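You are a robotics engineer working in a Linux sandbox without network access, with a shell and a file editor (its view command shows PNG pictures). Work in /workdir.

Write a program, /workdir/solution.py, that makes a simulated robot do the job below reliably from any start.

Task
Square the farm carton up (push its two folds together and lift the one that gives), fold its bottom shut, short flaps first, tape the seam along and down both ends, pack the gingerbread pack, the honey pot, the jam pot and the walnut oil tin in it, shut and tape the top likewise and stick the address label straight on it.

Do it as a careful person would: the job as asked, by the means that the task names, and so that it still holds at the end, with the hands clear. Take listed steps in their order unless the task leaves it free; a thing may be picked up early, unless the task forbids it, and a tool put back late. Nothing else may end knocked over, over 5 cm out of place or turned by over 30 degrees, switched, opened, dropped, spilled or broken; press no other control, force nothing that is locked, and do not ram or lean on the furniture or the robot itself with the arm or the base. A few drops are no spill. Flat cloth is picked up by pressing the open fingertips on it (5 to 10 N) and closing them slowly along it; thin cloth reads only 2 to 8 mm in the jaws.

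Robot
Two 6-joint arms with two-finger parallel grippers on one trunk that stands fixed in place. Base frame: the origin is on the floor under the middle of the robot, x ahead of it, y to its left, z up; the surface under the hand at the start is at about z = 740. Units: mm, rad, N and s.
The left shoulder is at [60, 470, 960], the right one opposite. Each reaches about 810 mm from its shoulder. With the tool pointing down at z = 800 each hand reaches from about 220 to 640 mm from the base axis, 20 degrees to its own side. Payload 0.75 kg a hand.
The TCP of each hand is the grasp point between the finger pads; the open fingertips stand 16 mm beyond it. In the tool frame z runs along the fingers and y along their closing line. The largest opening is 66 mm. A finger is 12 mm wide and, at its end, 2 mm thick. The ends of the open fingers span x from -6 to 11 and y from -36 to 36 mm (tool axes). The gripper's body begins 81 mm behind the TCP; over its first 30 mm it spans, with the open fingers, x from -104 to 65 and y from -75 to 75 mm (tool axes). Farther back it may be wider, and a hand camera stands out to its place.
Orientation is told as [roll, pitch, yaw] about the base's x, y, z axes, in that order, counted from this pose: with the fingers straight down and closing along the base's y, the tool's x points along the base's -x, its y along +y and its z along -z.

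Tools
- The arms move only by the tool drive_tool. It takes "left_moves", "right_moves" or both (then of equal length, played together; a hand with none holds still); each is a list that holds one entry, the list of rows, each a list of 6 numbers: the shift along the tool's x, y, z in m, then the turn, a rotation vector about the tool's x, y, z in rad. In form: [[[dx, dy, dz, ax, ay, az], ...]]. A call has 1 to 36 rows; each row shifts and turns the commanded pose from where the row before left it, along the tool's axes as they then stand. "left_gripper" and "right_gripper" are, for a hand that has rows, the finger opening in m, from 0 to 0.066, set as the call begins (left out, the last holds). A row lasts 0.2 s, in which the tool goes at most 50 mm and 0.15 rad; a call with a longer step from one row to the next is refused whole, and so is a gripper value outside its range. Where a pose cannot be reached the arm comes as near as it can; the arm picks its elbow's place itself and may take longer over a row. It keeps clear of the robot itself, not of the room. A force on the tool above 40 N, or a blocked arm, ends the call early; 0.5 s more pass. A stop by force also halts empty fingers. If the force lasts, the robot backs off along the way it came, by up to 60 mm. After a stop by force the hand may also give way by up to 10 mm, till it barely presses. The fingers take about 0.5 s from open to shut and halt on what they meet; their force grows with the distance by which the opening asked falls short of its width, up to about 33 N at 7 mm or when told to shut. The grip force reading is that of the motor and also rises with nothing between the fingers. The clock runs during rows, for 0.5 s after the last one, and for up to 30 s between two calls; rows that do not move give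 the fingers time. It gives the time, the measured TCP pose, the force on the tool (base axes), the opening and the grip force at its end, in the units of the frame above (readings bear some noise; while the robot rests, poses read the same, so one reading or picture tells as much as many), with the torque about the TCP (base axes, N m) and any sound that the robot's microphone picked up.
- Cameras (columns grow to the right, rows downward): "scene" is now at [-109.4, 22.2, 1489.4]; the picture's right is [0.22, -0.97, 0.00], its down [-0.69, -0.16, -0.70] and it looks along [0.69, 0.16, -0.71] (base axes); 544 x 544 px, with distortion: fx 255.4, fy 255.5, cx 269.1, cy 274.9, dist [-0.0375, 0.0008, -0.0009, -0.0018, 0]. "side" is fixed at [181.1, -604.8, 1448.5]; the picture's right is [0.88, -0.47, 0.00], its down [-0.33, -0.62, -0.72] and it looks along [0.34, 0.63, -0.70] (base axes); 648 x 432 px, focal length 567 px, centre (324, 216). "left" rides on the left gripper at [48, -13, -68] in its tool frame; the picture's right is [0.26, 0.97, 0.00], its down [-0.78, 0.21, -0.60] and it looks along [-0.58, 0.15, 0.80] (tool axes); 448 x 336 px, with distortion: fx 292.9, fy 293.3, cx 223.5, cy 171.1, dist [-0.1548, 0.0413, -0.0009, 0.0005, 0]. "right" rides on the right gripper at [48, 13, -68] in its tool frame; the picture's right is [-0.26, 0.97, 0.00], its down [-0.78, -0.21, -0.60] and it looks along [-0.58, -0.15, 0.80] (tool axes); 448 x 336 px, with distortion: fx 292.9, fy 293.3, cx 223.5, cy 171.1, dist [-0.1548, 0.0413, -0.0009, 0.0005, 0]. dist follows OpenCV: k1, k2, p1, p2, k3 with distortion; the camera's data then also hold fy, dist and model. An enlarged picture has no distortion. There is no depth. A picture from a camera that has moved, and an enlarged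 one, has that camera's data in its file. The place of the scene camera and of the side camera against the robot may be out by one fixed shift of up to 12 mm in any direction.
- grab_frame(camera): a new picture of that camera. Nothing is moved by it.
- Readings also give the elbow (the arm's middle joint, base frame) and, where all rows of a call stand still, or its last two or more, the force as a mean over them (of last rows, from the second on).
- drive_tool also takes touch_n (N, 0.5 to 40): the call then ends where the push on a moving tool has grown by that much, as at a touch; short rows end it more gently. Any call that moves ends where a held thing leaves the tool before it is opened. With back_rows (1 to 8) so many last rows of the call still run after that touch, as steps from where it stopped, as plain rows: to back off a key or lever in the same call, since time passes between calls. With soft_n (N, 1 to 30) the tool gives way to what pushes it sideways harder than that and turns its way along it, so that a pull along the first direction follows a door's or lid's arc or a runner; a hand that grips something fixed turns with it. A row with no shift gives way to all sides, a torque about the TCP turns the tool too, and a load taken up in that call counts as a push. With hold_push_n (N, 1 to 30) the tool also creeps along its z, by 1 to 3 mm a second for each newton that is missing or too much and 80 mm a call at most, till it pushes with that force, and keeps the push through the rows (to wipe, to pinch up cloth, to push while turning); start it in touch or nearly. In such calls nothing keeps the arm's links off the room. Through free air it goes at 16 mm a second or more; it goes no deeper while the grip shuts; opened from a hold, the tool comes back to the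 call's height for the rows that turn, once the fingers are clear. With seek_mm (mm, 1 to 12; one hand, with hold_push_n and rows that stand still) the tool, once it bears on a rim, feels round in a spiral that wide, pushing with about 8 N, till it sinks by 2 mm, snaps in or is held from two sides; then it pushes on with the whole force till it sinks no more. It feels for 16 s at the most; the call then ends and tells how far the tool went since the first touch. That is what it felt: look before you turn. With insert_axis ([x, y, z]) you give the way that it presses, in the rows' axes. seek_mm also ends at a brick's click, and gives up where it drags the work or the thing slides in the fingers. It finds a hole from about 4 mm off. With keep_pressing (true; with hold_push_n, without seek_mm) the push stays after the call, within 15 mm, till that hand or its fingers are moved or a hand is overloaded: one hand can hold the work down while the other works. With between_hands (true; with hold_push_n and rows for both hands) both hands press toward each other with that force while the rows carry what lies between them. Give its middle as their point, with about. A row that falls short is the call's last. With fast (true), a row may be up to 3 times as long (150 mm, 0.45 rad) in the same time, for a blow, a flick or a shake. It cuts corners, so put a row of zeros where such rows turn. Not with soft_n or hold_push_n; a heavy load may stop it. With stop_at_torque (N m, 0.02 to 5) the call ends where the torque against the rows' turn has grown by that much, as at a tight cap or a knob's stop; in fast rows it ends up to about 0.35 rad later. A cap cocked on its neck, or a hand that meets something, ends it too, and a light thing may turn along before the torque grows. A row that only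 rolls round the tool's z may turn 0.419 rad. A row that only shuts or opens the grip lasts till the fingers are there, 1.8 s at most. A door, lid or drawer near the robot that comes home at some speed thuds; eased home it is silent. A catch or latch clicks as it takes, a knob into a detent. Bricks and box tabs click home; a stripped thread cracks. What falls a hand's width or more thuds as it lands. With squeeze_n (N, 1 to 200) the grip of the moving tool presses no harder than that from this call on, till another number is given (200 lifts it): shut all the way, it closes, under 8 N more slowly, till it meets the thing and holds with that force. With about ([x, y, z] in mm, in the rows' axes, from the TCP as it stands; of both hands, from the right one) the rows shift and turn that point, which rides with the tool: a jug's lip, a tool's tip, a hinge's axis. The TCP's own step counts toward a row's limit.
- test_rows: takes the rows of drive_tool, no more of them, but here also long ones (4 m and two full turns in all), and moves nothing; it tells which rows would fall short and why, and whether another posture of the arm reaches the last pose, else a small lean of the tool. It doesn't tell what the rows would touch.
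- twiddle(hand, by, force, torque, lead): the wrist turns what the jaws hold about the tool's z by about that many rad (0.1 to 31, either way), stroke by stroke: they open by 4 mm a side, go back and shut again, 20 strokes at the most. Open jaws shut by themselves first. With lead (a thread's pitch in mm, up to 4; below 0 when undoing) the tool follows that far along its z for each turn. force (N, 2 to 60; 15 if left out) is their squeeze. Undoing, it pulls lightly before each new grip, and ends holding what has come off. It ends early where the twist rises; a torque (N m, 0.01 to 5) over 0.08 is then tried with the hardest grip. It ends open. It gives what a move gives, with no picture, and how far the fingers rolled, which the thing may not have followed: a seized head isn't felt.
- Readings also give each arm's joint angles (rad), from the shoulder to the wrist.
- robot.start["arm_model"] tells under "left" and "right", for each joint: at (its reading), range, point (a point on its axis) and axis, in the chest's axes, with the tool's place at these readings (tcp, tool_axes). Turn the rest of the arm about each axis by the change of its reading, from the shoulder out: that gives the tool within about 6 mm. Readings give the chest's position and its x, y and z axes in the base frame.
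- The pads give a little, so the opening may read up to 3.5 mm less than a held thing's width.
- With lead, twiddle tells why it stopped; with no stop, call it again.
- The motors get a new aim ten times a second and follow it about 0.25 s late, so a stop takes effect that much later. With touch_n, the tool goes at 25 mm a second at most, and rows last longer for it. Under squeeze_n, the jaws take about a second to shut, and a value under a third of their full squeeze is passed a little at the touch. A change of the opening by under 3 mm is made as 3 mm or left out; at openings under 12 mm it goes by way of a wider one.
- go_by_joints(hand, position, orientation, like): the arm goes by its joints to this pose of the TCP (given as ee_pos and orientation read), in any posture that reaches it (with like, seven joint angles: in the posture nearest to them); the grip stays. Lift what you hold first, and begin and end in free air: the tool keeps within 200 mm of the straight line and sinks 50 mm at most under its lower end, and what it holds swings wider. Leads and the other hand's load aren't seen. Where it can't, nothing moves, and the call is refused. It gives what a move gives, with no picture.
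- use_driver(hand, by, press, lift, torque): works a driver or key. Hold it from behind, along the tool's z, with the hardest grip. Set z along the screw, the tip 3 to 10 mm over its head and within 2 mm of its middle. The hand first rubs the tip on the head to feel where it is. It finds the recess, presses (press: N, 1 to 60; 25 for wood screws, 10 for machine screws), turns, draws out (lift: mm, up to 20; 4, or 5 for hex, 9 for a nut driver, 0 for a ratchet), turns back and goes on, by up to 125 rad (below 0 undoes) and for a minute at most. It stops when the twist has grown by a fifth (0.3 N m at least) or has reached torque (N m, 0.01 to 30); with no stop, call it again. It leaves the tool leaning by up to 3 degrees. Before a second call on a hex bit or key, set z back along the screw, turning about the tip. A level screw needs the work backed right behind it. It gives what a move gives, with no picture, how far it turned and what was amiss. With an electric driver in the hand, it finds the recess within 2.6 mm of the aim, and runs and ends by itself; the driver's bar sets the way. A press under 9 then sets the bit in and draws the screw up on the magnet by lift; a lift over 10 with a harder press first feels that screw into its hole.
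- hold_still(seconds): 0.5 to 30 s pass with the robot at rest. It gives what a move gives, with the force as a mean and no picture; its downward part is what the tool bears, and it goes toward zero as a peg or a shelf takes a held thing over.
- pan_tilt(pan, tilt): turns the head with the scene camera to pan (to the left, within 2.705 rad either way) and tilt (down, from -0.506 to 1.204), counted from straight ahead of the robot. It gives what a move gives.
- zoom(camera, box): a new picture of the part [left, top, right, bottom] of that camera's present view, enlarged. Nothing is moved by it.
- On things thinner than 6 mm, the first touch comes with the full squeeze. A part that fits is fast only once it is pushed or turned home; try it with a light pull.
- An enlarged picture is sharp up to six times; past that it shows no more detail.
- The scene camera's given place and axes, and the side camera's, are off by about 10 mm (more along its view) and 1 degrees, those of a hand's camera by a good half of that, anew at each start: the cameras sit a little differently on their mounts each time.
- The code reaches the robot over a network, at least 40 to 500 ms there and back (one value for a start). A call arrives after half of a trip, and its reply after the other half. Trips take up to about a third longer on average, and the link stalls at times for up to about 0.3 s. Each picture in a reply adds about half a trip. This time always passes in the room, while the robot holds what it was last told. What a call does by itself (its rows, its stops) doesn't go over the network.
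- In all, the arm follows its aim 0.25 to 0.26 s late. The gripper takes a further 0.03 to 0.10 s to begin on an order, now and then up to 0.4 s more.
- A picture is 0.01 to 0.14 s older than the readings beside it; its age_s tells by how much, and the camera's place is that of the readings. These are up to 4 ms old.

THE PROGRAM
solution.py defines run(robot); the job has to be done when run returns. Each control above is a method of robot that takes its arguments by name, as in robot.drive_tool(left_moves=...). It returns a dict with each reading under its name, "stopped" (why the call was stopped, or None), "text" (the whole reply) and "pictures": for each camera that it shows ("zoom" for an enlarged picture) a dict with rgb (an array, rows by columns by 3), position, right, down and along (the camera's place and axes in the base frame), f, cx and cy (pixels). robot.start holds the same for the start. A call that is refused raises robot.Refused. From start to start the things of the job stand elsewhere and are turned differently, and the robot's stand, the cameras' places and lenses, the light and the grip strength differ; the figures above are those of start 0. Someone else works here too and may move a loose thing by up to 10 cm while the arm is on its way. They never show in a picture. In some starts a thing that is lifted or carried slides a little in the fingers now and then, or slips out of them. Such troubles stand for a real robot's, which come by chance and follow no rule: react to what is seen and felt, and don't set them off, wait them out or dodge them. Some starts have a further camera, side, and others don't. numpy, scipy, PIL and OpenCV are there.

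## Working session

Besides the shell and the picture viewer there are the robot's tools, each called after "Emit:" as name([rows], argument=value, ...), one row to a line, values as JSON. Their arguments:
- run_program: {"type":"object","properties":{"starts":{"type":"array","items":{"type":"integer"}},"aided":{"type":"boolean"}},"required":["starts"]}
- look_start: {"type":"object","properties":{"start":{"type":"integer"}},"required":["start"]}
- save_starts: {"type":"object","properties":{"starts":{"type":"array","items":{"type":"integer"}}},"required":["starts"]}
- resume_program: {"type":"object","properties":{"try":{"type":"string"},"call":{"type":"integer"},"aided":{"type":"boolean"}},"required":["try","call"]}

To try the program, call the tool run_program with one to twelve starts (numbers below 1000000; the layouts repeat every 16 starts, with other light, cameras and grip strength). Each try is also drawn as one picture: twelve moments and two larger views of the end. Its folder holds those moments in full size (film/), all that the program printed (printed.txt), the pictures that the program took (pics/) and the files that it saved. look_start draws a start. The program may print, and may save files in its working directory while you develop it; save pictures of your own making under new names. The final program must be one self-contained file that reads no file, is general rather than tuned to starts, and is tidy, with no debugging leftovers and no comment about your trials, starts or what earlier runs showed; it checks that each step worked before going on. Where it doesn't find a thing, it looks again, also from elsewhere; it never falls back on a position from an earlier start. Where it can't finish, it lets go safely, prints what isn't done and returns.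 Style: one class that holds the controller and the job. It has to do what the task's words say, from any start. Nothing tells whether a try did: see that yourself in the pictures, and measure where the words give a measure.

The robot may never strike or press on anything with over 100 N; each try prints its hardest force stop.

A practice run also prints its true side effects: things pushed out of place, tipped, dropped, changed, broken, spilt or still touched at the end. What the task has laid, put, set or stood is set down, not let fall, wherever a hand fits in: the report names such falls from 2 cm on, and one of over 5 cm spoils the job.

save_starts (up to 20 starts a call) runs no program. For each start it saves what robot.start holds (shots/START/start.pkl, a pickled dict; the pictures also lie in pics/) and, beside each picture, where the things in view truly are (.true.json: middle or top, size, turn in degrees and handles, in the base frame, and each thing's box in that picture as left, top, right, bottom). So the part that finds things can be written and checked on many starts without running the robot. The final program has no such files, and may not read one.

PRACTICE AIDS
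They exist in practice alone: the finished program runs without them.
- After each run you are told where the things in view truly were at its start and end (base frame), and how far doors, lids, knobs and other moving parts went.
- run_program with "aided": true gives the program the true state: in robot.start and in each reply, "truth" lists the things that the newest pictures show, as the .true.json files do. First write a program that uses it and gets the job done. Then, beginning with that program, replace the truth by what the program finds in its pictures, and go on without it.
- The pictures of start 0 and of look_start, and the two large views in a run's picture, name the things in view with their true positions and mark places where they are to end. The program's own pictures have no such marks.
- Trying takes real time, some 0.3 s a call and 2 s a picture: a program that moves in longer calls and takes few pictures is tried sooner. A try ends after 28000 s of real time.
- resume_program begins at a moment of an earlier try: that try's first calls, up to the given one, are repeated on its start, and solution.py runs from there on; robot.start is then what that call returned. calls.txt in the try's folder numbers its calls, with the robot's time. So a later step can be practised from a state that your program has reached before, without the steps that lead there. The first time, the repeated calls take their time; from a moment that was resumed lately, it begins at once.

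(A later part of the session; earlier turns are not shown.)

```bash
cd /workdir && cat sol/m_control.py sol/n_calibrate.py sol/o_clear.py
```

```text
class CartonPacker:
    """The controller of both arms and the job."""

    def __init__(self, robot):
        self.robot = robot
        self.reading = dict(robot.start)
        self.heard = []
        self.errors = np.zeros(len(ERROR_SPREAD))
        self.grey = np.ones(3, np.float32)
        self.things = {"platform": place(0, 0)}
        self.load = {hand: NO_LOAD for hand in SIDE}
        self.aim, self.sent, self.joints, self.heading = {}, {}, {}, {}
        self.take_measured()

    # ---------------------------------------------------------------- moving

    def call(self, control, **arguments):
        reply = getattr(self.robot, control)(**arguments)
        self.reading.update(reply)
        self.heard += [line for line in reply["text"].splitlines() if line.startswith("heard")]
        return reply

    def pose(self, hand):
        return true_tool(self.errors, hand, self.measured_joints(hand))

    def measured_joints(self, hand):
        return np.delete(self.reading[hand + "_joint angles"], 2)

    def width(self, hand):
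        return self.reading[hand + "_width"]

    def solve(self, hand, pose, near=None, margin=0.04):
        """The joint readings at which the tool truly has this pose, or None."""
        offsets, foot = arm_errors(self.errors, hand)
        joints = solve_arm(hand, inv(foot) @ pose, offsets + (self.joints[hand] if near is None else near), margin)
        return None if joints is None else joints - offsets

    def command_for(self, hand, joints, heading):
        """The pose to command so that the soft joints, moving in `heading`, come to `joints`."""
        own, carried = weight_torques(hand, joints, self.load[hand])
        friction = JOINT_FRICTION + FRICTION_BY_TORQUE * np.abs(own + carried)
        sag = SAG_BY_OWN_WEIGHT * own + SAG_BY_LOAD * carried
        return arm_frames(hand, np.clip(joints + heading * friction - sag, JOINT_LOW, JOINT_HIGH))[1]

    def swing(self, hand, pose, near=None):
        """Goes by the joints through free air, which also makes the commanded pose known."""
        joints = self.solve(hand, pose, near)
        if joints is None:
            raise Failed(f"the {hand} hand can't reach a pose")
        heading = np.clip((joints - self.joints[hand]) / 0.05, -1, 1)
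        sent = self.command_for(hand, joints, heading)
        reply = self.call("go_by_joints", hand=hand, position=sent[:3, 3].tolist(),
                          orientation=Rotation.from_matrix((sent @ DOWN)[:3, :3]).as_euler("xyz").tolist(),
                          like=np.insert(joints, 2, 0).tolist())
        self.aim[hand], self.sent[hand], self.joints[hand], self.heading[hand] = pose, sent, joints, heading
        if reply["stopped"]:
            self.take_measured()
            raise Stopped(f"the {hand} hand met something on its way")

    def flip_wrist(self, hand, point, pose, near):
        """Goes through the straight wrist to its other posture, keeping `point` (tool frame) on its way."""
        first, last = self.joints[hand], self.solve(hand, pose, near)
        if last is None:
            raise Failed(f"the {hand} hand can't reach a pose")
        start, end = apply(self.aim[hand], point), apply(pose, point)
        path = []
        for share in np.linspace(0, 1, 21)[1:]:
            joints, goal = first + share * (last - first), start + share * (end - start)
            joints[:3] = least_squares(
                lambda arm: apply(true_tool(self.errors, hand, np.r_[arm, joints[3:]]), point) - goal, joints[:3]).x
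            path.append(true_tool(self.errors, hand, joints))
        return self.move(**{hand: path}, step=45)

    def take_measured(self):
        for hand in SIDE:
            self.joints[hand], self.heading[hand] = self.measured_joints(hand), np.zeros(6)
            self.aim[hand], self.sent[hand] = self.pose(hand), arm_frames(hand, self.joints[hand])[1]

    def sample(self, paths, step):
        """Cuts the hands' paths, which are played together, into the poses of single rows."""
        count = max(len(path) for path in paths.values())
        poses = {hand: [self.aim[hand]] for hand in paths}
        for i in range(count):
            legs = {hand: (poses[hand][-1], path[min(i, len(path) - 1)]) for hand, path in paths.items()}
            rows = max(max(np.linalg.norm(b[:3, 3] - a[:3, 3]) / step,
                           np.linalg.norm(rotation_vector(inv(a) @ b)) / np.clip(step / 120, 0, max(0.1, step / 350)))
                       for a, b in legs.values())
            rows = max(1, int(np.ceil(rows - 0.01)))
            for hand, (a, b) in legs.items():
                poses[hand] += [blend(a, b, (k + 1) / rows) for k in range(rows)]
        return {hand: samples[1:] for hand, samples in poses.items()}

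    def plan_rows(self, hand, poses):
        """For each pose the state that the hand is in once it is there."""
        joints, heading, states = self.joints[hand], self.heading[hand], []
        for pose in poses:
            after = self.solve(hand, pose, joints)
            if after is None or np.abs(after - joints).max() > 1.2:
                raise Failed(f"the {hand} hand can't reach {pose[:3, 3].round()}")
            heading = np.clip(heading + (after - joints) / 0.004, -1, 1)
            joints = after
            states.append((pose, self.command_for(hand, joints, heading), joints, heading))
        return states

    def move(self, left=None, right=None, step=30.0, grip=None, wait=0, may_stop=False, **options):
        """Moves through a pose or a list of poses, `step` mm a row. False if it was stopped."""
        paths = {hand: path if isinstance(path, list) else [path]
                 for hand, path in (("left", left), ("right", right)) if path is not None}
        states = {hand: self.plan_rows(hand, poses + poses[-1:] * wait)
                  for hand, poses in self.sample(paths, step).items()}
        rows = {hand: [] for hand in paths}
        for now in zip(*states.values()):
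            legs = [(self.sent[hand], state[1]) for hand, state in zip(paths, now)]
            parts = 1 + int(max(max(np.linalg.norm(b[:3, 3] - a[:3, 3]) / 49,
                                    np.linalg.norm(rotation_vector(inv(a) @ b)) / 0.147) for a, b in legs))
            for hand, state, (a, b) in zip(paths, now, legs):
                for k in range(parts):
                    change = inv(blend(a, b, k / parts)) @ blend(a, b, (k + 1) / parts)
                    rows[hand].append([*(change[:3, 3] / 1000).tolist(), *rotation_vector(change).tolist()])
                self.aim[hand], self.sent[hand], self.joints[hand], self.heading[hand] = state
        options.update({hand + "_gripper": opening / 1000 for hand, opening in (grip or {}).items()})
        for first in range(0, len(next(iter(rows.values()))), 36):
            reply = self.call("drive_tool", **options,
                              **{hand + "_moves": [rows[hand][first:first + 36]] for hand in paths})
            if reply["stopped"] or any("out of reach" in key for key in reply):
                self.take_measured()
                if may_stop:
                    return False
                raise Stopped(reply["stopped"] or "a pose was out of reach")
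        return True

    def both(self, poses_of, **options):
        """Moves both hands; `poses_of` gives a hand's path from its side, +1 or -1."""
        return self.move(poses_of(1), poses_of(-1), **options)

    def grip(self, wait=3, **openings):
        return self.move(**{hand: self.aim[hand] for hand in openings}, grip=openings, wait=wait)

    # ---------------------------------------------------------------- seeing

    def look(self, centre, radius):
        """An enlarged picture of the scene camera round a point, its colours relative to the table's grey."""
        view = true_view(self.errors, self.scene)
        size = view["rgb"].shape[1::-1]
        half = min(int(radius * view["f"] / apply(inv(view["pose"]), centre)[2]), min(size) // 2)
        u, v = np.clip(project(view, centre), half, np.subtract(size, half)).astype(int).tolist()
        picture = self.call("zoom", camera="scene", box=[u - half, v - half, u + half, v + half])["pictures"]["zoom"]
        colours = cv2.GaussianBlur(picture["rgb"].astype(np.float32), (0, 0), 0.7) / self.grey
        return true_view(self.errors, dict(picture, rgb=colours))

    def park(self, *hands):
        for hand in hands:
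            self.swing(hand, place(330, SIDE[hand] * 470, 1130) @ DOWN, USUAL_POSTURE)

    def aim_head(self):
        """Turns the head to the table, where it stays, and takes the table's commonest colour as its grey."""
        self.call("pan_tilt", pan=-0.05, tilt=0.9)
        self.park(*SIDE)
        self.scene = self.call("grab_frame", camera="scene")["pictures"]["scene"]
        picture = self.look((420, 0, TABLE), 500)
        grid = [(x, y, TABLE) for x in range(260, 640, 8) for y in range(-480, 481, 8)]
        u, v = np.clip(project(picture, grid), 0, np.subtract(picture["rgb"].shape[1::-1], 1)).astype(int).T
        colours = np.log(picture["rgb"][v, u] + 1)
        tints = colours - colours.mean(1, keepdims=True)
        alike = [np.linalg.norm(tints - tint, axis=1) < 0.05 for tint in tints[::23]]
        self.grey = np.exp(np.median(colours[max(alike, key=np.sum)], axis=0))

    def match_fingers(self, hand, joints, width, picture, reach):
        """Points on the outline of the fingers (tool frame), the way out and where they are seen; or None."""
        picture, tool, faces = true_view(self.errors, picture), true_tool(self.errors, hand, joints), finger_ends(width)
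        *where, normals = outline(picture, apply(tool, faces), 3)
        points = between(faces, *where)
        points, normals = points[points[:, 2] > -12], normals[points[:, 2] > -12]
        pixels, image = project(picture, apply(tool, points)), darkness(picture)
        fingers, play = (points[:, 1] > 0, points[:, 1] < 0), np.ones((1 + reach // 6,) * 2)
        scores = [shift_scores(image, pixels[finger], normals[finger], reach) for finger in fingers]
        together = sum(cv2.dilate(score, play) for score in scores)
        near = cv2.dilate(np.uint8(together == together.max()), play)
        for finger, score in zip(fingers, scores):
            pixels[finger] += np.subtract(cv2.minMaxLoc(score, near)[3], reach)
        edges = find_edges(image, pixels, normals, 4)
        seen = np.isfinite(edges)
        if together.max() < 1.3 or seen.mean() < 0.6:
            return None
        return points[seen], normals[seen], (pixels + edges[:, None] * normals)[seen]

    def fit_errors(self, views, reach):
        """Fits the errors of the arms and the camera to pictures of the fingers; gives the hands of those that fit."""
        found = [(view, self.match_fingers(*view, reach)) for view in views]
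        found = [(*view, *match) for view, match in found if match]

        def misfits(errors):
            return [np.sum((project(true_view(errors, picture), apply(true_tool(errors, hand, joints), points)) - seen)
                           * normals, axis=1) for hand, joints, _, picture, points, normals, seen in found]

        def residuals(scaled):
            parts = misfits(ERROR_SPREAD @ scaled)
            return np.concatenate([part / np.sqrt(len(part) / 6) for part in parts] + [scaled / 2])

        start = np.linalg.solve(ERROR_SPREAD, self.errors)
        self.errors = ERROR_SPREAD @ least_squares(residuals, start, loss="soft_l1", f_scale=0.7, max_nfev=12).x
        return [view[0] for view, part in zip(found, misfits(self.errors)) if np.median(np.abs(part)) < 2]

    def calibrate(self):
        """Finds how far the arms and the camera are from where they are read, by looking at the fingertips."""
        self.grip(left=66, right=66)
        views = []
        for _ in range(2):
            for hand, side in SIDE.items():
                for x, y, z, lean, pitch, yaw in SHOWING:
                    self.swing(hand, place(x, side * y, z) @ turn("y", pitch) @ turn("x", -side * lean)
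                               @ turn("z", -side * yaw) @ TIP, USUAL_POSTURE)
                    picture = self.look(self.pose(hand)[:3, 3], 105)
                    views.append((hand, self.measured_joints(hand), self.width(hand), picture))
                self.park(hand)
            for reach in (150, 30, 6):
                fitting = self.fit_errors(views, reach)
            self.park(*SIDE)
            if all(fitting.count(hand) >= 6 for hand in SIDE):
                return
        raise Failed("the fingertips can't be made out")

    def views(self):
        """Pictures of the table: the whole, its halves, and at last what the hands' cameras see of it."""
        yield self.look((430, -50, TABLE), 720)
        for y in (250, -300):
            yield self.look((430, y, TABLE), 430)

    def look_closely(self, name, pose):
        parts = apply(pose, LOOKS[name][1]).reshape(-1, 3)
        picture = self.look((parts.min(0) + parts.max(0)) / 2, 70 + 0.7 * np.ptp(parts, axis=0).max())
        return find_thing(picture, name, pose)

    def find(self, name, overview=None):
        """Where a thing is now. It is looked for where it last was, then all over the table."""
        pose, match = self.look_closely(name, self.things[name]) if name in self.things else (None, 0)
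        for picture in itertools.chain([overview] * (overview is not None), self.views()) if match < 0.75 else ():
            pose, match = find_thing(picture, name)
            if match > 0.5:
                pose, match = self.look_closely(name, pose)
            if match >= 0.75:
                break
        if match < 0.75:
            raise Failed(f"the {name} can't be found")
        self.things[name] = pose
        return pose

    def survey(self):
        overview = next(self.views())
        for name in LOOKS:
            self.find(name, overview)

    def obstacles(self, *but):
        return {name: pose for name, pose in self.things.items() if name in BULK and name not in but}

    def can_follow(self, hand, poses, near=USUAL_POSTURE):
        """Whether the hand can go through these poses, with something to spare in each joint."""
        joints = None
        for a, b in zip(poses, poses[1:] or poses):
            for share in np.linspace(0, 1, 2 + int(np.linalg.norm(rotation_vector(inv(a) @ b)) / 0.3)):
                after = self.solve(hand, blend(a, b, share), near if joints is None else joints, 0.15)
                if after is None or after[2] < 0.5 or joints is not None and np.abs(after - joints).max() > 0.9:
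                    return False
                joints = after
        return True

    # ---------------------------------------------------------------- making room

    def holds(self, name, pitches, any_side=False):
        """Ways to hold a thing from above, as tool poses in the thing's frame."""
        size = GOODS[name][1]
        step = 15 if size[0] == size[1] else 90 if any_side and size[0] < 55 else 180
        return [turn("z", yaw) @ shift(z=size[2] - 2) @ turn("y", pitch) @ DOWN @ shift(-2)
                for pitch in pitches for yaw in range(0, 360, step)]

    def grasp_room(self, name, grasp):
        """The room round the open hand at a grasp, or less than none if it can't get there."""
        if not self.can_follow(GOODS[name][0], [shift(z=HOVER) @ grasp, grasp]):
            return -np.inf
        return gap(apply(grasp, hand_points(66)), self.obstacles(name))

    def pick(self, name, choose):
        """Lifts a thing by the hold that `choose` gives for its pose, and gives that hold."""
        hand, size, squeeze = GOODS[name][:3]
        for _ in range(5):
            pose = self.find(name)
            hold = choose(pose)
            grasp = pose @ hold
            self.swing(hand, shift(z=HOVER) @ grasp, USUAL_POSTURE)
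            self.move(**{hand: shift(z=55) @ grasp}, grip={hand: 66})
            seen, match = self.look_closely(name, pose)
            if match < 0.6 or distance(seen, pose) > 7:
                self.move(**{hand: shift(z=HOVER) @ grasp})
                self.park(hand)
                continue
            with suppress(Stopped):
                self.move(**{hand: grasp}, step=12)
                self.move(**{hand: grasp}, grip={hand: 0}, wait=6, squeeze_n=squeeze)
                if abs(self.width(hand) + 2 - size[int(abs(hold[1, 1]) > 0.7)]) < 7:
                    self.move(**{hand: [shift(z=45) @ grasp, shift(z=HOVER) @ grasp]}, step=22)
                    return hold
            self.grip(**{hand: 66})
            self.move(**{hand: shift(z=HOVER) @ grasp})
            self.park(hand)
        raise Failed(f"the {name} can't be picked up")

    def set_down(self, hand, grasp):
        self.move(**{hand: shift(z=14) @ grasp}, step=16)
        self.move(**{hand: shift(z=-3) @ grasp}, step=5, wait=1)
        self.move(**{hand: grasp}, grip={hand: min(66, self.width(hand) + 12)}, wait=3, squeeze_n=200)

    def move_aside(self, name, keep_clear):
        """Sets a thing down where it is out of the way and within easy reach."""
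        hand, size = GOODS[name][:2]
        picture, others = next(self.views()), self.obstacles(name)
        bare = coloured(picture, "grey") | (paint(picture, apply(self.things[name], shape(block(*BULK[name][0])))) > 0)
        body, chosen = lattice(*BULK[name][0]), []

        def is_free(spot):
            return (gap(keep_clear, {name: spot}) > 15 and gap(apply(spot, body), others) > 30
                    and bare[paint(picture, apply(spot, shape(drum(0, 0, size[0] / 2 + 10, 0, 0)))) > 0].mean() > 0.8
                    and self.packing_holds(name, spot, BOX_SPOT, 15))

        def choose(pose):
            spots = [place(x, SIDE[hand] * y, TABLE, yaw) for x in range(300, 560, 25) for y in range(180, 640, 25)
                     for yaw in (range(0, 360, 45) if size[0] != size[1] else [yaw_of(pose)])]
            spots.sort(key=lambda spot: distance(spot, pose) + distance(spot, place(340, SIDE[hand] * 330))
                       + abs(wrap(yaw_of(spot) - yaw_of(pose))) / 3)
            holds = [(self.grasp_room(name, pose @ hold), hold) for hold in self.holds(name, (0, -15, 15, -30, 30, -45, 45), True)]
            holds = [hold for room, hold in holds if room >= min(15, max(room for room, _ in holds)) and room > -5]
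            for spot in filter(is_free, spots) if holds else ():
                for hold in holds:
                    if (self.grasp_room(name, spot @ hold) > 10 and self.can_follow(
                            hand, [shift(z=HOVER) @ pose @ hold, shift(z=HOVER) @ spot @ hold])):
                        chosen.append(spot)
                        return hold
            raise Failed(f"the {name} can't be moved aside")

        hold = self.pick(name, choose)
        grasp = chosen[-1] @ hold
        with suppress(Stopped):
            self.move(**{hand: shift(z=HOVER) @ grasp})
            self.set_down(hand, grasp)
            self.move(**{hand: [grasp @ shift(z=-26), shift(z=HOVER) @ grasp]}, step=22)
            self.things[name] = chosen[-1]
        self.park(hand)
        self.find(name)

    def work_points(self, flat, along):
        """The room needed to square the carton up at `flat`, with the hands at `along` on its folds."""
        hands = [self.fold_pose(flat @ shift(along), side, y, 0, lean) for side, y, lean in ((1, 206, 35), (-1, -208, 30))]
        return np.concatenate([apply(flat, FLAT_POINTS), swept(hands, hand_points())])

    def plan_work(self, flat):
        """Where to square the carton up, clear of what has to stay put, and where to push on its folds."""
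        fixed = self.obstacles(*GOODS)

        def cost(plan):
            goal, along = plan
            (x, y), points = goal[:2, 3], self.work_points(*plan)
            return (20 * max(0, 12 - gap(points, fixed)) + 2 * max(0, 400 - x) + max(0, x - 400) + abs(along + 10)
                    + 0.5 * abs(y + 100) + 0.2 * distance(goal, flat) + 3 * abs(yaw_of(goal))
                    + sum(20 for name in GOODS if gap(points, {name: self.things[name]}) < 10))

        return min(((place(x, y, TABLE, yaw), along) for x in range(360, 425, 8) for y in range(-150, -9, 14)
                    for yaw in (-5, 0, 5) for along in (-40, -10, 20)), key=cost)

    def plan_drag(self, flat, goal):
        """Poses from `flat` to `goal`, on the least bent way that keeps clear of what has to stay put."""
        fixed = self.obstacles(*GOODS)
        count = 1 + int(abs(wrap(yaw_of(goal) - yaw_of(flat))) / 8 + distance(goal, flat) / 60)

        def way(bend):
            return [shift(*np.multiply(bend, np.sin(np.pi * share) ** 0.5)) @ blend(flat, goal, share)
                    for share in np.linspace(0, 1, count + 1)[1:-1]] + [goal]

        return way(min(((x, y) for x in range(-120, 1, 20) for y in range(-100, 101, 25)), key=lambda bend:
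                       np.hypot(*bend) + 20 * max(0, 12 - gap(swept(way(bend), FLAT_POINTS), fixed))))

    def drag(self, way):
        """Presses on the flat carton with both hands' fingertips and slides it along."""
        def tips(hand, spot, z=11.0):
            return [shift(*apply(pose, (*spot, z))) @ turn("x", -SIDE[hand] * 20) @ TIP for pose in way]

        def works(hand, spot):
            return (self.can_follow(hand, [shift(z=HOVER) @ tips(hand, spot)[0]] + tips(hand, spot))
                    and gap(swept(tips(hand, spot), hand_points()), self.obstacles()) > 12)

        spots = [(x, y) for x in range(-100, 101, 25) for y in (-150, -110, -70, -30, 0, 60, 105, 150)]
        chosen = {hand: next((spot for spot in sorted(spots, key=lambda spot: -min(
            side * pose[1, 3] for pose in tips(hand, spot))) if works(hand, spot)), None) for hand, side in SIDE.items()}
        if None in chosen.values():
            raise Failed("the flat carton is out of reach")
        left, right = (tips(hand, chosen[hand]) for hand in SIDE)
        if min(a[1, 3] - b[1, 3] for a, b in zip(left, right)) < 120:
            raise Failed("the flat carton is out of reach")
        self.swing("left", shift(z=HOVER) @ left[0], USUAL_POSTURE)
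        self.swing("right", shift(z=HOVER) @ right[0], USUAL_POSTURE)
        self.move(shift(z=20) @ left[0], shift(z=20) @ right[0], grip={"left": 0, "right": 0})
        self.move(shift(z=-DRAG) @ left[0], shift(z=-DRAG) @ right[0], step=6, wait=1)
        self.move([shift(z=-DRAG) @ pose for pose in left], [shift(z=-DRAG) @ pose for pose in right], step=12, wait=1)
        self.move([shift(z=z) @ left[-1] for z in (20, HOVER)], [shift(z=z) @ right[-1] for z in (20, HOVER)], step=20)
        self.park(*SIDE)

    def make_room(self):
        """Brings the flat carton to where both hands can work on it, and the goods out of the way."""
        goal, along = self.plan_work(self.things["flat carton"])
        needed = min(6, gap(self.work_points(goal, along), self.obstacles(*GOODS)) - 4)
        for _ in range(12):
            flat = self.find("flat carton")
            there = (distance(flat, goal) < 20 and abs(wrap(yaw_of(flat) - yaw_of(goal))) < 4 and flat[0, 3] > goal[0, 3] - 6
                     and gap(self.work_points(flat, along), self.obstacles(*GOODS)) > needed)
            way = [flat] if there else [flat] + self.plan_drag(flat, goal)
            keep_clear = np.concatenate([swept(way[1:] or way, FLAT_POINTS), self.work_points(way[-1], along), self.later_points()])
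            crowded = [name for name in GOODS if gap(keep_clear, {name: self.things[name]}) < 10
                       or not self.packing_holds(name, self.things[name], BOX_SPOT)]
            for name in sorted(crowded, key=lambda name: gap(keep_clear, {name: self.things[name]})):
                self.move_aside(name, np.concatenate([keep_clear, apply(flat, FLAT_POINTS)]))
            if there and not crowded:
                return flat, along
            if not crowded:
                self.drag([pose for pose in way if abs(wrap(yaw_of(pose) - yaw_of(flat))) < 48])
        raise Failed("the flat carton can't be brought within reach")

    def later_points(self):
        """The room needed for the standing carton and at the tape gun's handle."""
        grasp = self.things["tape gun"] @ shift(141, -50, 26) @ shift(*GUN_GRASP) @ turn("y", -30) @ DOWN
        return np.concatenate([apply(shift(z=TABLE), lattice(200, 520, -200, 150, 30, 30)), apply(grasp, hand_points(66))])
```

```bash
cd /workdir && cat sol/p_square.py sol/r_tape.py sol/s_pack.py sol/t_label.py sol/y_job.py
```

```text
    # ---------------------------------------------------------------- squaring up

    def fold_pose(self, front, side, y, z, lean):
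        """Shut fingers with their tips at (y, z) across the lying carton, leaning outward."""
        return front @ shift(0, y, z) @ turn("x", -side * lean) @ TIP

    def pry_open(self, front):
        """Pushes the two folds together and lifts the right one a little."""
        def left(y, z):
            return self.fold_pose(front, 1, y, z, 35)

        def right(y, z):
            return self.fold_pose(front, -1, y, z, 30)

        self.swing("left", left(122, 130), USUAL_POSTURE)
        self.swing("right", right(-288, 130), USUAL_POSTURE)
        self.move(left(122, 22), right(-288, 22), grip={"left": 0, "right": 0}, step=25)
        self.move(left(122, -4), right(-284, 6.5), step=6, wait=1)
        self.move(right=right(-262, 6.5), step=5)
        self.move(right=right(-238, 6.5), step=3, wait=2)
        self.move(right=[right(-236, 21), right(-232, 41)], step=4, wait=2)

    def overfold(self, front):
        """Raises the right fold till the carton is square, then folds it past square and back."""
        def right(angle, inward):
            radius = 2 * WIDE - inward
            return self.fold_pose(front, -1, -LONG - radius * cos(angle), 3 + radius * sin(angle), 25)

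        def left(angle):
            return self.fold_pose(front, 1, 221 * cos(angle) - LONG, 6 + 221 * sin(angle), min(60, 35 + 0.8 * angle))

        self.move(right=[right(*at) for at in ((22, 15), (32, 10), (45, 6), (55, 4), (65, 2), (75, 0), (84, 0))], step=8)
        self.move(left=[left(angle) for angle in range(4, 48, 6)], step=7, wait=1)
        self.move(left=[left(angle) for angle in range(40, 9, -6)], step=7)
        self.move(left=shift(y=2, z=-38) @ self.aim["left"], right=shift(y=22) @ self.aim["right"], step=5)
        self.move(right=[shift(y=-4, z=8) @ self.aim["right"], shift(y=-30, z=60) @ self.aim["right"]], step=5)
        self.move(left=[shift(y=10, z=12) @ self.aim["left"], shift(y=20, z=70) @ self.aim["left"],
                        shift(y=70, z=200) @ self.aim["left"]], step=20)

    def stand_up(self, before, middle, half, corner, spot, height, pitch=52.0):
        """Pinches the two upright flaps of the lying carton, `half` from `middle`, and stands it at `spot`.

        The hands come in by way of `before`. The far lower edge lies `corner` behind and below the pinch.
        The wrists can't turn the whole way; the table rights the carton in the fingers as it is set down.
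        """
        def pinch(pose, side, back=0.0):
            return pose @ shift(y=side * half) @ turn("y", -pitch) @ DOWN @ shift(z=-back)

        for hand, side in SIDE.items():
            self.swing(hand, shift(z=110) @ pinch(before, side, 70), (0.9, -0.5, 2.3, 0, 0.6, 0.9))
        self.both(lambda s: pinch(before, s, 70), grip={"left": 66, "right": 66}, step=25)
        self.both(lambda s: pinch(middle, s), step=14)
        self.grip(left=0, right=0)
        way = []
        for angle in np.linspace(0, pitch + 34, 9):
            pose = blend(middle, spot @ shift(-12), min(1, angle / 65))
            pose[2, 3] = TABLE + corner[0] * sin(angle) + corner[1] * cos(angle) + 20 - angle / 7
            way.append(pose @ turn("y", angle))
        self.both(lambda s: [pinch(pose, s) for pose in way], step=14)
        self.both(lambda s: pinch(spot @ shift(z=corner[0] - 3) @ turn("y", pitch + 34), s), step=5)
        self.grip(left=50, right=50)
        self.both(lambda s: spot @ shift(5, s * half, height + 44) @ turn("y", 10) @ DOWN, step=15)

    def stand_bottom_up(self, front, angle):
        """Stands the squared tube, whose side walls lean at `angle`, on its top flaps; gives its place."""
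        up, spot = 92 / sin(angle), place(326, 0)
        middle = front @ shift(-119, -up * cos(angle), 95)
        self.stand_up(middle @ shift(y=-(125 - up) * cos(angle)), middle, LONG, (255, up + 2), spot @ shift(up - WIDE),
                      2 * FLAP + WALL, 44)
        return spot @ turn("z", -90)

    def square_up(self):
        flat, along = self.make_room()
        self.pry_open(flat @ shift(along, 81))
        self.overfold(flat @ shift(along, 81))
        return self.stand_bottom_up(*self.see_tube(flat @ shift(y=81)))

    # ---------------------------------------------------------------- the bottom

    def short_flap_tip(self, rim, side, x, pitch, y, z, lean):
        """Shut fingers at a short flap; `rim` lies in the middle of the opening, the seam along its y."""
        return rim @ shift(x, side * y, z) @ turn("y", pitch) @ turn("x", -side * lean) @ TIP

    def crease_short_flap(self, rim, hand):
        """Folds one short flap in while the other hand holds the near long flap.

        The open tube shears at a light push, so the push acts close to the held wall. The long
        flap is held leaning outward, or the short one would catch on its edge.
        """
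        side, holder = SIDE[hand], OTHER[hand]

        def hold(z):
            return rim @ shift(-WIDE - 2, -side * 62) @ turn("y", -9) @ shift(z=z) @ turn("z", -side * 90) @ DOWN

        def tips(*path):
            return [self.short_flap_tip(rim, side, -61 + max(0, -at[1]), 17, *at) for at in path]

        self.move(**{holder: hold(135), hand: tips((150, 125, 40))}, grip={holder: 50, hand: 0})
        self.move(**{holder: hold(58), hand: tips((140, 68, 40))}, step=15)
        self.grip(**{holder: 0})
        self.move(**{hand: tips((114, 68, 40), (90, 66, 38), (70, 55, 35), (56, 40, 32), (47, 23, 28), (44, 2, 26),
                                (46, -14, 24), (50, -26, 22))}, step=9, wait=1)
        self.move(**{hand: tips((46, 10, 26), (60, 58, 30), (130, 125, 30))}, step=14)
        self.grip(**{holder: 50})
        self.move(**{holder: hold(135)}, step=20)

    def lock_short_flaps(self, rim, far):
        """Folds both short flaps past level, and the far long flap, now at `far`, over them.

        A long flap jams on short flaps that have sprung back, so the right hand keeps both down
        with its open fingers meanwhile. Afterwards the long flap keeps them down by itself.
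        """
        def left(y, z):
            return self.short_flap_tip(rim, 1, 10, -8, y, z, 40)

        def right(y, z, lean, opening=44, x=10):
            """The outer fingertip is at (y, z)."""
            return self.short_flap_tip(rim, -1, x, -8, y, z, lean) @ shift(y=opening / 2 + 2)

        def corner(angle, back=0.0):
            return (rim @ shift(WIDE + 1, 0, 3) @ turn("y", -angle) @ shift(0, LONG - 6, 60)
                    @ turn("x", -72) @ turn("z", 90) @ DOWN @ shift(z=-back))

        self.move(left(130, 125), right(120, 125, 30), grip={"left": 0, "right": 44})
        self.move([left(90, 62), left(70, 28), left(64, 0), left(66, -17)],
                  [right(85, 62, 24), right(62, 30, 18), right(54, 0, 12), right(52, -32, 0)], step=9)
        self.move(right=right(30, -32, 0, x=-4), step=8)
        self.move(right=right(35, -32, 0, 66, -4), grip={"right": 66}, wait=2)
        self.move(left=[left(75, 10), left(170, 110)], step=15)
        self.move(left=corner(far, 70), grip={"left": 56})
        self.move(left=corner(far), step=14)
        self.grip(left=0)
        self.move(left=[corner(angle) for angle in np.linspace(far, 48, 12)], step=9)
        self.move(right=right(2, -28, 0, 0, -10), grip={"right": 0}, wait=1)
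        self.move(right=[right(2, 20, 8, 0, -12), right(15, 95, 25, 0, -8), right(160, 130, 25, 0)], step=14)
        self.move(left=[corner(angle) for angle in range(54, 83, 7)], step=9, wait=2)
        self.move(left=[corner(angle) for angle in range(73, 44, -7)], step=12)
        self.grip(left=30)
        self.move(left=corner(45, 70), step=14)

    def turn_by_flap(self, box, spot):
        """Carries the standing carton by its near long flap, so that the seam runs away from the robot."""
        def hold(pose, z):
            return pose @ shift(0, -WIDE - 2, z) @ DOWN

        self.move(right=hold(box, 320), grip={"right": 50})
        self.move(right=hold(box, 243), step=15)
        self.grip(right=0)
        self.move(right=[hold(blend(box, spot, k / 10), 262) for k in range(11)] + [hold(spot, 243)], step=14)

    def flap_pose(self, top, side, x, angle, radius, gap=0.0, lean=38.0, pitch=0.0):
        """Shut fingers outside a long flap that is folded in by `angle`. Flatter, they would dig into the card."""
        y = WIDE - radius * sin(angle) + gap * cos(angle)
        return (top @ shift(x, side * y, radius * cos(angle) + gap * sin(angle)) @ turn("y", pitch)
                @ turn("x", -side * lean) @ TIP)

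    def shut_long_flaps(self, top):
        """Shuts the left flap while the right hand still has the right one, then that one too."""
        def tips(side, *path):
            return [self.flap_pose(top, side, -60 - 20 * side, *at, pitch=5 - 15 * side) for at in path]

        self.move(left=tips(1, (30, 110, 60)), grip={"left": 0})
        self.move(left=tips(1, (35, 58, 20)), step=20)
        self.move(left=tips(1, (50, 56, 4), (70, 54, 2), (90, 52, 0), (90, 52, -14)), step=9)
        self.grip(right=50)
        self.move(right=shift(z=75) @ self.aim["right"], step=20)
        self.move(right=tips(-1, (0, 115, 45)), grip={"right": 0})
        self.move(right=tips(-1, (0, 58, 30)), step=20)
        self.move(right=tips(-1, (0, 58, 8), (20, 58, 8), (40, 58, 6), (55, 55, 4), (70, 50, 2), (90, 44, -7)), step=9)
        self.hold_seam(top)

    def seam_pose(self, top, z, opening=56, lean=0.0, pitch=28.0):
        """The left hand's outer fingertip on the left flap; upright and open, the other one is on the right flap."""
        return (top @ shift(-80, 28, z) @ turn("y", -pitch) @ turn("x", -lean) @ TIP @ shift(y=-opening / 2))

    def hold_seam(self, top):
        """The left hand rights itself and opens, so that it keeps both long flaps down; the right hand leaves."""
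        self.move(left=self.seam_pose(top, -4, 0, 22, 20), step=9)
        for opening in (19, 38, 56):
            self.move(left=self.seam_pose(top, -4, opening, 22, 20), grip={"left": opening})
        self.move(left=[self.seam_pose(top, -4), self.seam_pose(top, -8)], step=9)
        self.move(right=[shift(z=30) @ self.aim["right"], shift(y=-100, z=100) @ self.aim["right"]])

    def shut_bottom(self, box):
        """Shuts the bottom of the standing tube; the left hand then keeps it shut. Gives the place of that face."""
        def rim():
            return self.see_box("legs", box) @ turn("z", 90) @ shift(z=188)

        for hand in ("right", "left"):
            self.park(*SIDE)
            seen = rim()
            for each, side in SIDE.items():
                self.swing(each, place(300, side * 200, 1100) @ DOWN, USUAL_POSTURE)
            self.crease_short_flap(seen, hand)
        self.lock_short_flaps(rim(), 0)
        self.swing("left", place(300, 260, 1100) @ DOWN)
        self.turn_by_flap(self.see_box("legs", box), TAPE_SPOT @ turn("z", 4))
        self.shut_long_flaps(self.see_box("legs", TAPE_SPOT) @ shift(z=192))
        return self.see_box("legs", TAPE_SPOT) @ shift(z=192)

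    # ---------------------------------------------------------------- the tape gun

    def take_gun(self, gun):
        """`gun` lies in the roller, its x from the handle to the roller, its y toward the roll."""
        grasp = gun @ shift(*GUN_GRASP) @ shift(z=-3) @ turn("y", -30) @ DOWN
        self.swing("right", shift(z=170) @ grasp)
        self.move(right=shift(z=60) @ grasp, grip={"right": 56})
        self.move(right=grasp, step=12)
        self.grip(right=0, wait=4)
        self.load["right"] = GUN_LOAD
        self.move(right=shift(z=50) @ grasp, step=10)
        self.move(right=shift(z=200) @ grasp, step=20)
        self.gun_grip = shift(*GUN_GRASP) @ turn("y", -41) @ DOWN

    def gun_pose(self, top, x, z, steep, y=0.0):
        """The tool pose with the roller at (x, z) over the seam and the gun raised by `steep`."""
        return top @ shift(x, y, z) @ turn("y", steep) @ turn("x", 90) @ self.gun_grip

    def regard_roller(self, roller):
        """Turns the gun, as it is thought to lie in the hand, to where its roller is seen."""
        seen = apply(inv(self.pose("right")), roller)
        gun = inv(self.gun_grip)
        gun[:3, :3] = Rotation.align_vectors([seen], [gun[:3, 3]])[0].as_matrix() @ gun[:3, :3]
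        gun[:3, 3] = seen
        self.gun_grip = inv(gun)

    def roll(self, top, *path, **options):
        return self.move(right=[self.gun_pose(top, *at) for at in path], **options)

    def lay_tape(self, top):
        """Rolls up the far wall, along the seam and down the near wall. The aim lies inside the carton."""
        self.roll(top, (132, -45, 88), step=12)
        self.roll(top, (100, -45, 89), step=5, wait=1)
        self.roll(top, (100, -2, 89), (112, 12, 86), (110, 20, 84), (101, 12, 82), (94, 1, 80), step=5)
        self.roll(top, (-15, 1, 80), step=8)
        self.move(left=self.seam_pose(top, 30), step=12)
        self.move(left=[self.flap_pose(top, 1, -75, 90, 20, 35), self.flap_pose(top, 1, -40, 90, 28, 25),
                        self.flap_pose(top, 1, -40, 90, 28, -12)], grip={"left": 0}, step=14)
        self.roll(top, (-12, 38, 78), (-5, 42, 68), step=12)
        self.flip_wrist("right", inv(self.gun_grip)[:3, 3], self.gun_pose(top, 0, 42, 38), (1.5, -0.2, 2, 1.9, -0.5, 0.4))
        self.roll(top, (10, 25, 38), (10, -14, 38), step=6)
        self.roll(top, (-105, -14, 38), step=8)
        self.roll(top, (-122, -10, 38), (-136, -10, 38), (-126, -12, 38), (-94, -8, 38), step=5)
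        self.roll(top, (-94, -42, 38), step=6, wait=1)
        self.roll(top, (-128, -36, 38), (-150, -12, 38), (-160, 60, 38), (-100, 110, 45), step=14)

    def put_gun_back(self, gun):
        grasp = gun @ shift(*GUN_GRASP) @ shift(z=-3) @ turn("y", -32) @ DOWN
        self.flip_wrist("right", (0, 0, 0), place(330, -330, 1120, 45) @ turn("y", -32) @ DOWN, (0.5, -0.5, 2, 0, 1, 0))
        self.move(right=shift(z=230) @ grasp)
        self.move(right=shift(z=45) @ grasp, step=18)
        self.move(right=shift(z=-2) @ grasp, step=5, wait=1)
        self.load["right"] = NO_LOAD
        self.grip(right=50)
        self.move(right=grasp @ shift(z=-60), step=12)
        self.move(right=shift(z=200) @ grasp)

    def tape(self, top):
        """Tapes the seam of the face `top`, which the left hand keeps shut."""
        gun = self.find("tape gun") @ shift(141, -50, 29)
        self.take_gun(gun)
        rise = 932 - top[2, 3]
        self.roll(top, (160, 40 + 0.6 * rise, 45, -260), (150, 25 + 0.3 * rise, 70, -120), (135, 20, 80), step=25, wait=1)
        self.regard_roller(self.see_roller())
        self.lay_tape(top)
        self.put_gun_back(gun)
        self.move(left=[shift(z=40) @ self.aim["left"], shift(y=200, z=100) @ self.aim["left"]])
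        self.park(*SIDE)

    # ---------------------------------------------------------------- turning over and packing

    def tip_over(self, box, spot):
        """Takes the carton between the fingertips of both hands and lays it on its far end at `spot`."""
        def tips(middle, side, roll, gap=0.0):
            return middle @ turn("y", roll - 20) @ shift(y=side * (WIDE + 4 + gap)) @ turn("x", -side * 52) @ TIP

        first, last = box @ shift(-28, 0, 123), spot @ shift(-13, 0, 142)
        for hand, side in SIDE.items():
            self.swing(hand, shift(z=130) @ tips(first, side, 15, 70), (0.7, 0.3, 2.1, 1.45, 0.6, -0.5))
        self.both(lambda s: tips(first, s, 0, 25), grip={"left": 0, "right": 0}, step=22)
        self.both(lambda s: tips(first, s, 0), step=6)
        way = [(shift(z=lift) @ blend(first, last, min(1, roll / 60)), roll) for lift, roll in
               ((0, 0), (0, 0), (30, 3), (65, 20), (75, 40), (70, 60), (50, 75), (10, 75), (-6, 75))]
        self.both(lambda s: [tips(middle, s, roll) for middle, roll in way], step=14, wait=1,
                  between_hands=True, hold_push_n=10)
        self.both(lambda s: tips(last, s, 75, 35), step=8)
        self.both(lambda s: shift(z=110) @ tips(last, s, 30, 80))

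    def turn_upright(self, lying, spot):
        """Takes the carton, lying on its end, by the long top flaps and stands it on its taped bottom."""
        middle = lying @ shift(-113, 0, 114)
        self.stand_up(middle, middle, WIDE + 2, (169, 116), spot, WALL + FLAP)

    def splay_long_flaps(self, box):
        """Bends both long flaps outward till they lie level. They spring back half way and leave room for a hand."""
        def inner_tip(side, angle, radius, gap=0.0):
            y, z = WIDE + radius * sin(angle) - gap * cos(angle), WALL + 3 + radius * cos(angle) + gap * sin(angle)
            return box @ shift(0, side * (y + 34), z) @ TIP

        for hand, side in SIDE.items():
            self.swing(hand, inner_tip(side, 0, 125, 14), USUAL_POSTURE)
        self.both(lambda s: inner_tip(s, 0, 58, 14), grip={"left": 66, "right": 66}, step=18)
        self.both(lambda s: [inner_tip(s, angle, 58) for angle in range(0, 101, 10)], step=9, wait=1)
        self.both(lambda s: [inner_tip(s, *at) for at in ((70, 60), (45, 62, 8), (20, 130))], step=16)

    def way_in(self, name, box):
        """The hand's poses beside the carton, over it, and where it sets the thing down inside."""
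        hand, _, _, pitch, spot = GOODS[name]
        grasp = box @ shift(z=FLOOR) @ spot @ self.holds(name, [pitch])[0]
        side, (x, y, z) = SIDE[hand], grasp[:3, 3]
        return [shift(x, y + side * out, CARRY) @ turn("x", -side * 14) @ shift(-x, -y, -z) @ grasp
                for out in (230, 15)] + [grasp]

    def packing_holds(self, name, pose, box, room=5):
        """The holds by which a thing can be brought from `pose` into the carton, the best first."""
        way = self.way_in(name, box)
        holds = [(self.grasp_room(name, pose @ hold), hold) for hold in self.holds(name, [GOODS[name][3]])]
        holds.sort(key=lambda pair: 10 * np.linalg.norm(rotation_vector(inv(pose @ pair[1]) @ way[0])) - min(20, pair[0]))
        return [hold for free, hold in holds
                if free > room and self.can_follow(GOODS[name][0], [pose @ hold, at_height(pose @ hold, CARRY)] + way)]

    def pack(self, name, box):
        """Brings a thing in over the long flap on its side, sets it down and leaves the same way."""
        hand, (beside, above, grasp) = GOODS[name][0], self.way_in(name, box)
        self.pick(name, lambda pose: self.packing_holds(name, pose, box)[0])
        self.move(**{hand: [at_height(self.aim[hand], CARRY), beside, above]})
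        self.move(**{hand: shift(z=105) @ grasp}, step=16)
        self.set_down(hand, grasp)
        clear = grasp @ shift(z=-26)
        self.move(**{hand: [clear, shift(z=70) @ clear, above, beside]}, step=20)
        del self.things[name]

    # ---------------------------------------------------------------- the top

    def shut_top(self, top):
        """Folds the short flaps in, traps both with the right hand's open fingers, and shuts the long ones."""
        rim = top @ turn("z", 90) @ shift(z=-4)

        def left(y, z):
            return self.short_flap_tip(rim, 1, 25, 0, y, z, 40) @ turn("z", 180)

        def right(y, z, opening=44):
            """The far fingertip is at (y, z)."""
            return rim @ shift(-40, opening / 2 + 2 - y, z) @ turn("y", -max(0, z) / 6) @ turn("z", 180) @ TIP

        def long_flap(side, *path):
            return [self.flap_pose(top, side, -55 - 20 * side, *at, pitch=12 - 8 * side) for at in path]

        self.swing("left", left(150, 125))
        self.swing("right", right(134, 125))
        self.move(left(140, 68), right(134, 68), grip={"left": 0, "right": 44}, step=12)
        self.move([left(*at) for at in ((114, 68), (90, 66), (70, 52), (62, 30), (62, 2), (66, -15))],
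                  [right(*at) for at in ((114, 68), (90, 64), (70, 52), (58, 30), (54, 0), (50, -27))], step=9)
        self.move(right=right(30, -29), step=8)
        self.move(right=right(35, -29, 66), grip={"right": 66}, wait=2)
        self.move(left=[left(75, 10), left(140, 110)], step=15)
        self.move(left=long_flap(1, (-45, 150, 10)))
        self.move(left=long_flap(1, (-70, 90, 0), (-72, 62, 0)), step=14)
        self.move(left=long_flap(1, *((angle, 58, 4) for angle in (-50, -30, -10, 10, 30, 45))), step=9)
        self.move(right=right(2, -24, 0), grip={"right": 0}, wait=1)
        self.move(right=shift(y=-15, z=130) @ self.aim["right"], step=16)
        self.move(left=long_flap(1, (55, 56, 4), (70, 54, 2), (90, 52, 0), (90, 52, -14)), step=9)
        self.swing("right", long_flap(-1, (-45, 150, 10))[0])
        self.move(right=long_flap(-1, (-70, 90, 0), (-72, 62, 0)), step=14)
        self.move(right=long_flap(-1, *((angle, 58, 6) for angle in (-50, -30, -10, 10, 30)),
                                  (55, 55, 4), (70, 50, 2), (90, 44, -7)), step=9)
        self.hold_seam(top)

    # ---------------------------------------------------------------- the label

    def label_tips(self, frame, x, z, tilt=30.0):
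        """The left hand, nearly level and closing up and down, with its fingertips at (x, z)."""
        return frame @ shift(x, 0, z) @ turn("y", tilt - 90) @ turn("z", 90) @ TIP

    def take_label(self):
        """Pinches the end of the label that stands out over the feeder and peels it off."""
        edge = self.find("label") @ shift(-50, 0, 75)
        self.swing("left", self.label_tips(edge, -40, 90), USUAL_POSTURE)
        self.move(left=self.label_tips(edge, -25, 0), grip={"left": 24})
        self.move(left=self.label_tips(edge, 11, 0), step=8, wait=1)
        self.grip(left=0)
        self.move(left=[self.label_tips(edge, 10, 6), self.label_tips(edge, -20, 25)], step=6)
        self.move(left=self.label_tips(edge, -60, 80), step=12)

    def lay_label(self, spot):
        """Touches the label's free end down first, lays it along and presses it on with the right hand."""
        def dab(x, y, z):
            return spot @ shift(x, y, z) @ turn("x", 25) @ turn("z", -90) @ TIP

        self.move(left=[shift(z=70) @ self.aim["left"], self.label_tips(spot, -14, 110)])
        self.move(left=self.label_tips(spot, -14, 56), step=8)
        self.move(left=[self.label_tips(spot, *at) for at in ((-23, 40), (-28, 24), (-30, 8, 28))], step=5, wait=1)
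        self.swing("right", dab(30, -6, 90), USUAL_POSTURE)
        self.move(right=dab(30, 0, 15), grip={"right": 0})
        self.move(right=dab(30, 0, -7), step=5, wait=1)
        self.grip(left=16)
        self.move(left=self.label_tips(spot, -66, 12, 28), step=6)
        self.move(left=[self.label_tips(spot, -100, 80, 28), shift(y=200) @ self.label_tips(spot, -60, 160, 50)])
        self.move(right=dab(30, 0, 14), step=12)
        for x, y in ((0, 0), (-38, 0), (-38, 21), (0, 21), (38, 21), (38, -21), (0, -21), (-38, -21)):
            self.move(right=[dab(x, y, 14), dab(x, y, 5), dab(x, y, -6)], step=9, wait=1)
            self.move(right=dab(x, y, 14), step=12)
        self.move(right=dab(0, -80, 120))
        self.park(*SIDE)

    # ---------------------------------------------------------------- the job

    def turn_over(self):
        self.tip_over(self.see_box("legs", TAPE_SPOT), place(400, -30))
        self.park(*SIDE)
        self.turn_upright(self.see_box("lying", place(400, -30)), BOX_SPOT)
        self.park(*SIDE)

    def pack_all(self):
        self.splay_long_flaps(self.see_box("upright", BOX_SPOT))
        for name in GOODS:
            self.park(*SIDE)
            self.pack(name, self.see_box("upright", BOX_SPOT))
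        self.park(*SIDE)

    def stick_label(self):
        spot = self.see_box("upright", BOX_SPOT) @ shift(0, 36, 114.5)
        self.take_label()
        self.lay_label(spot)
```

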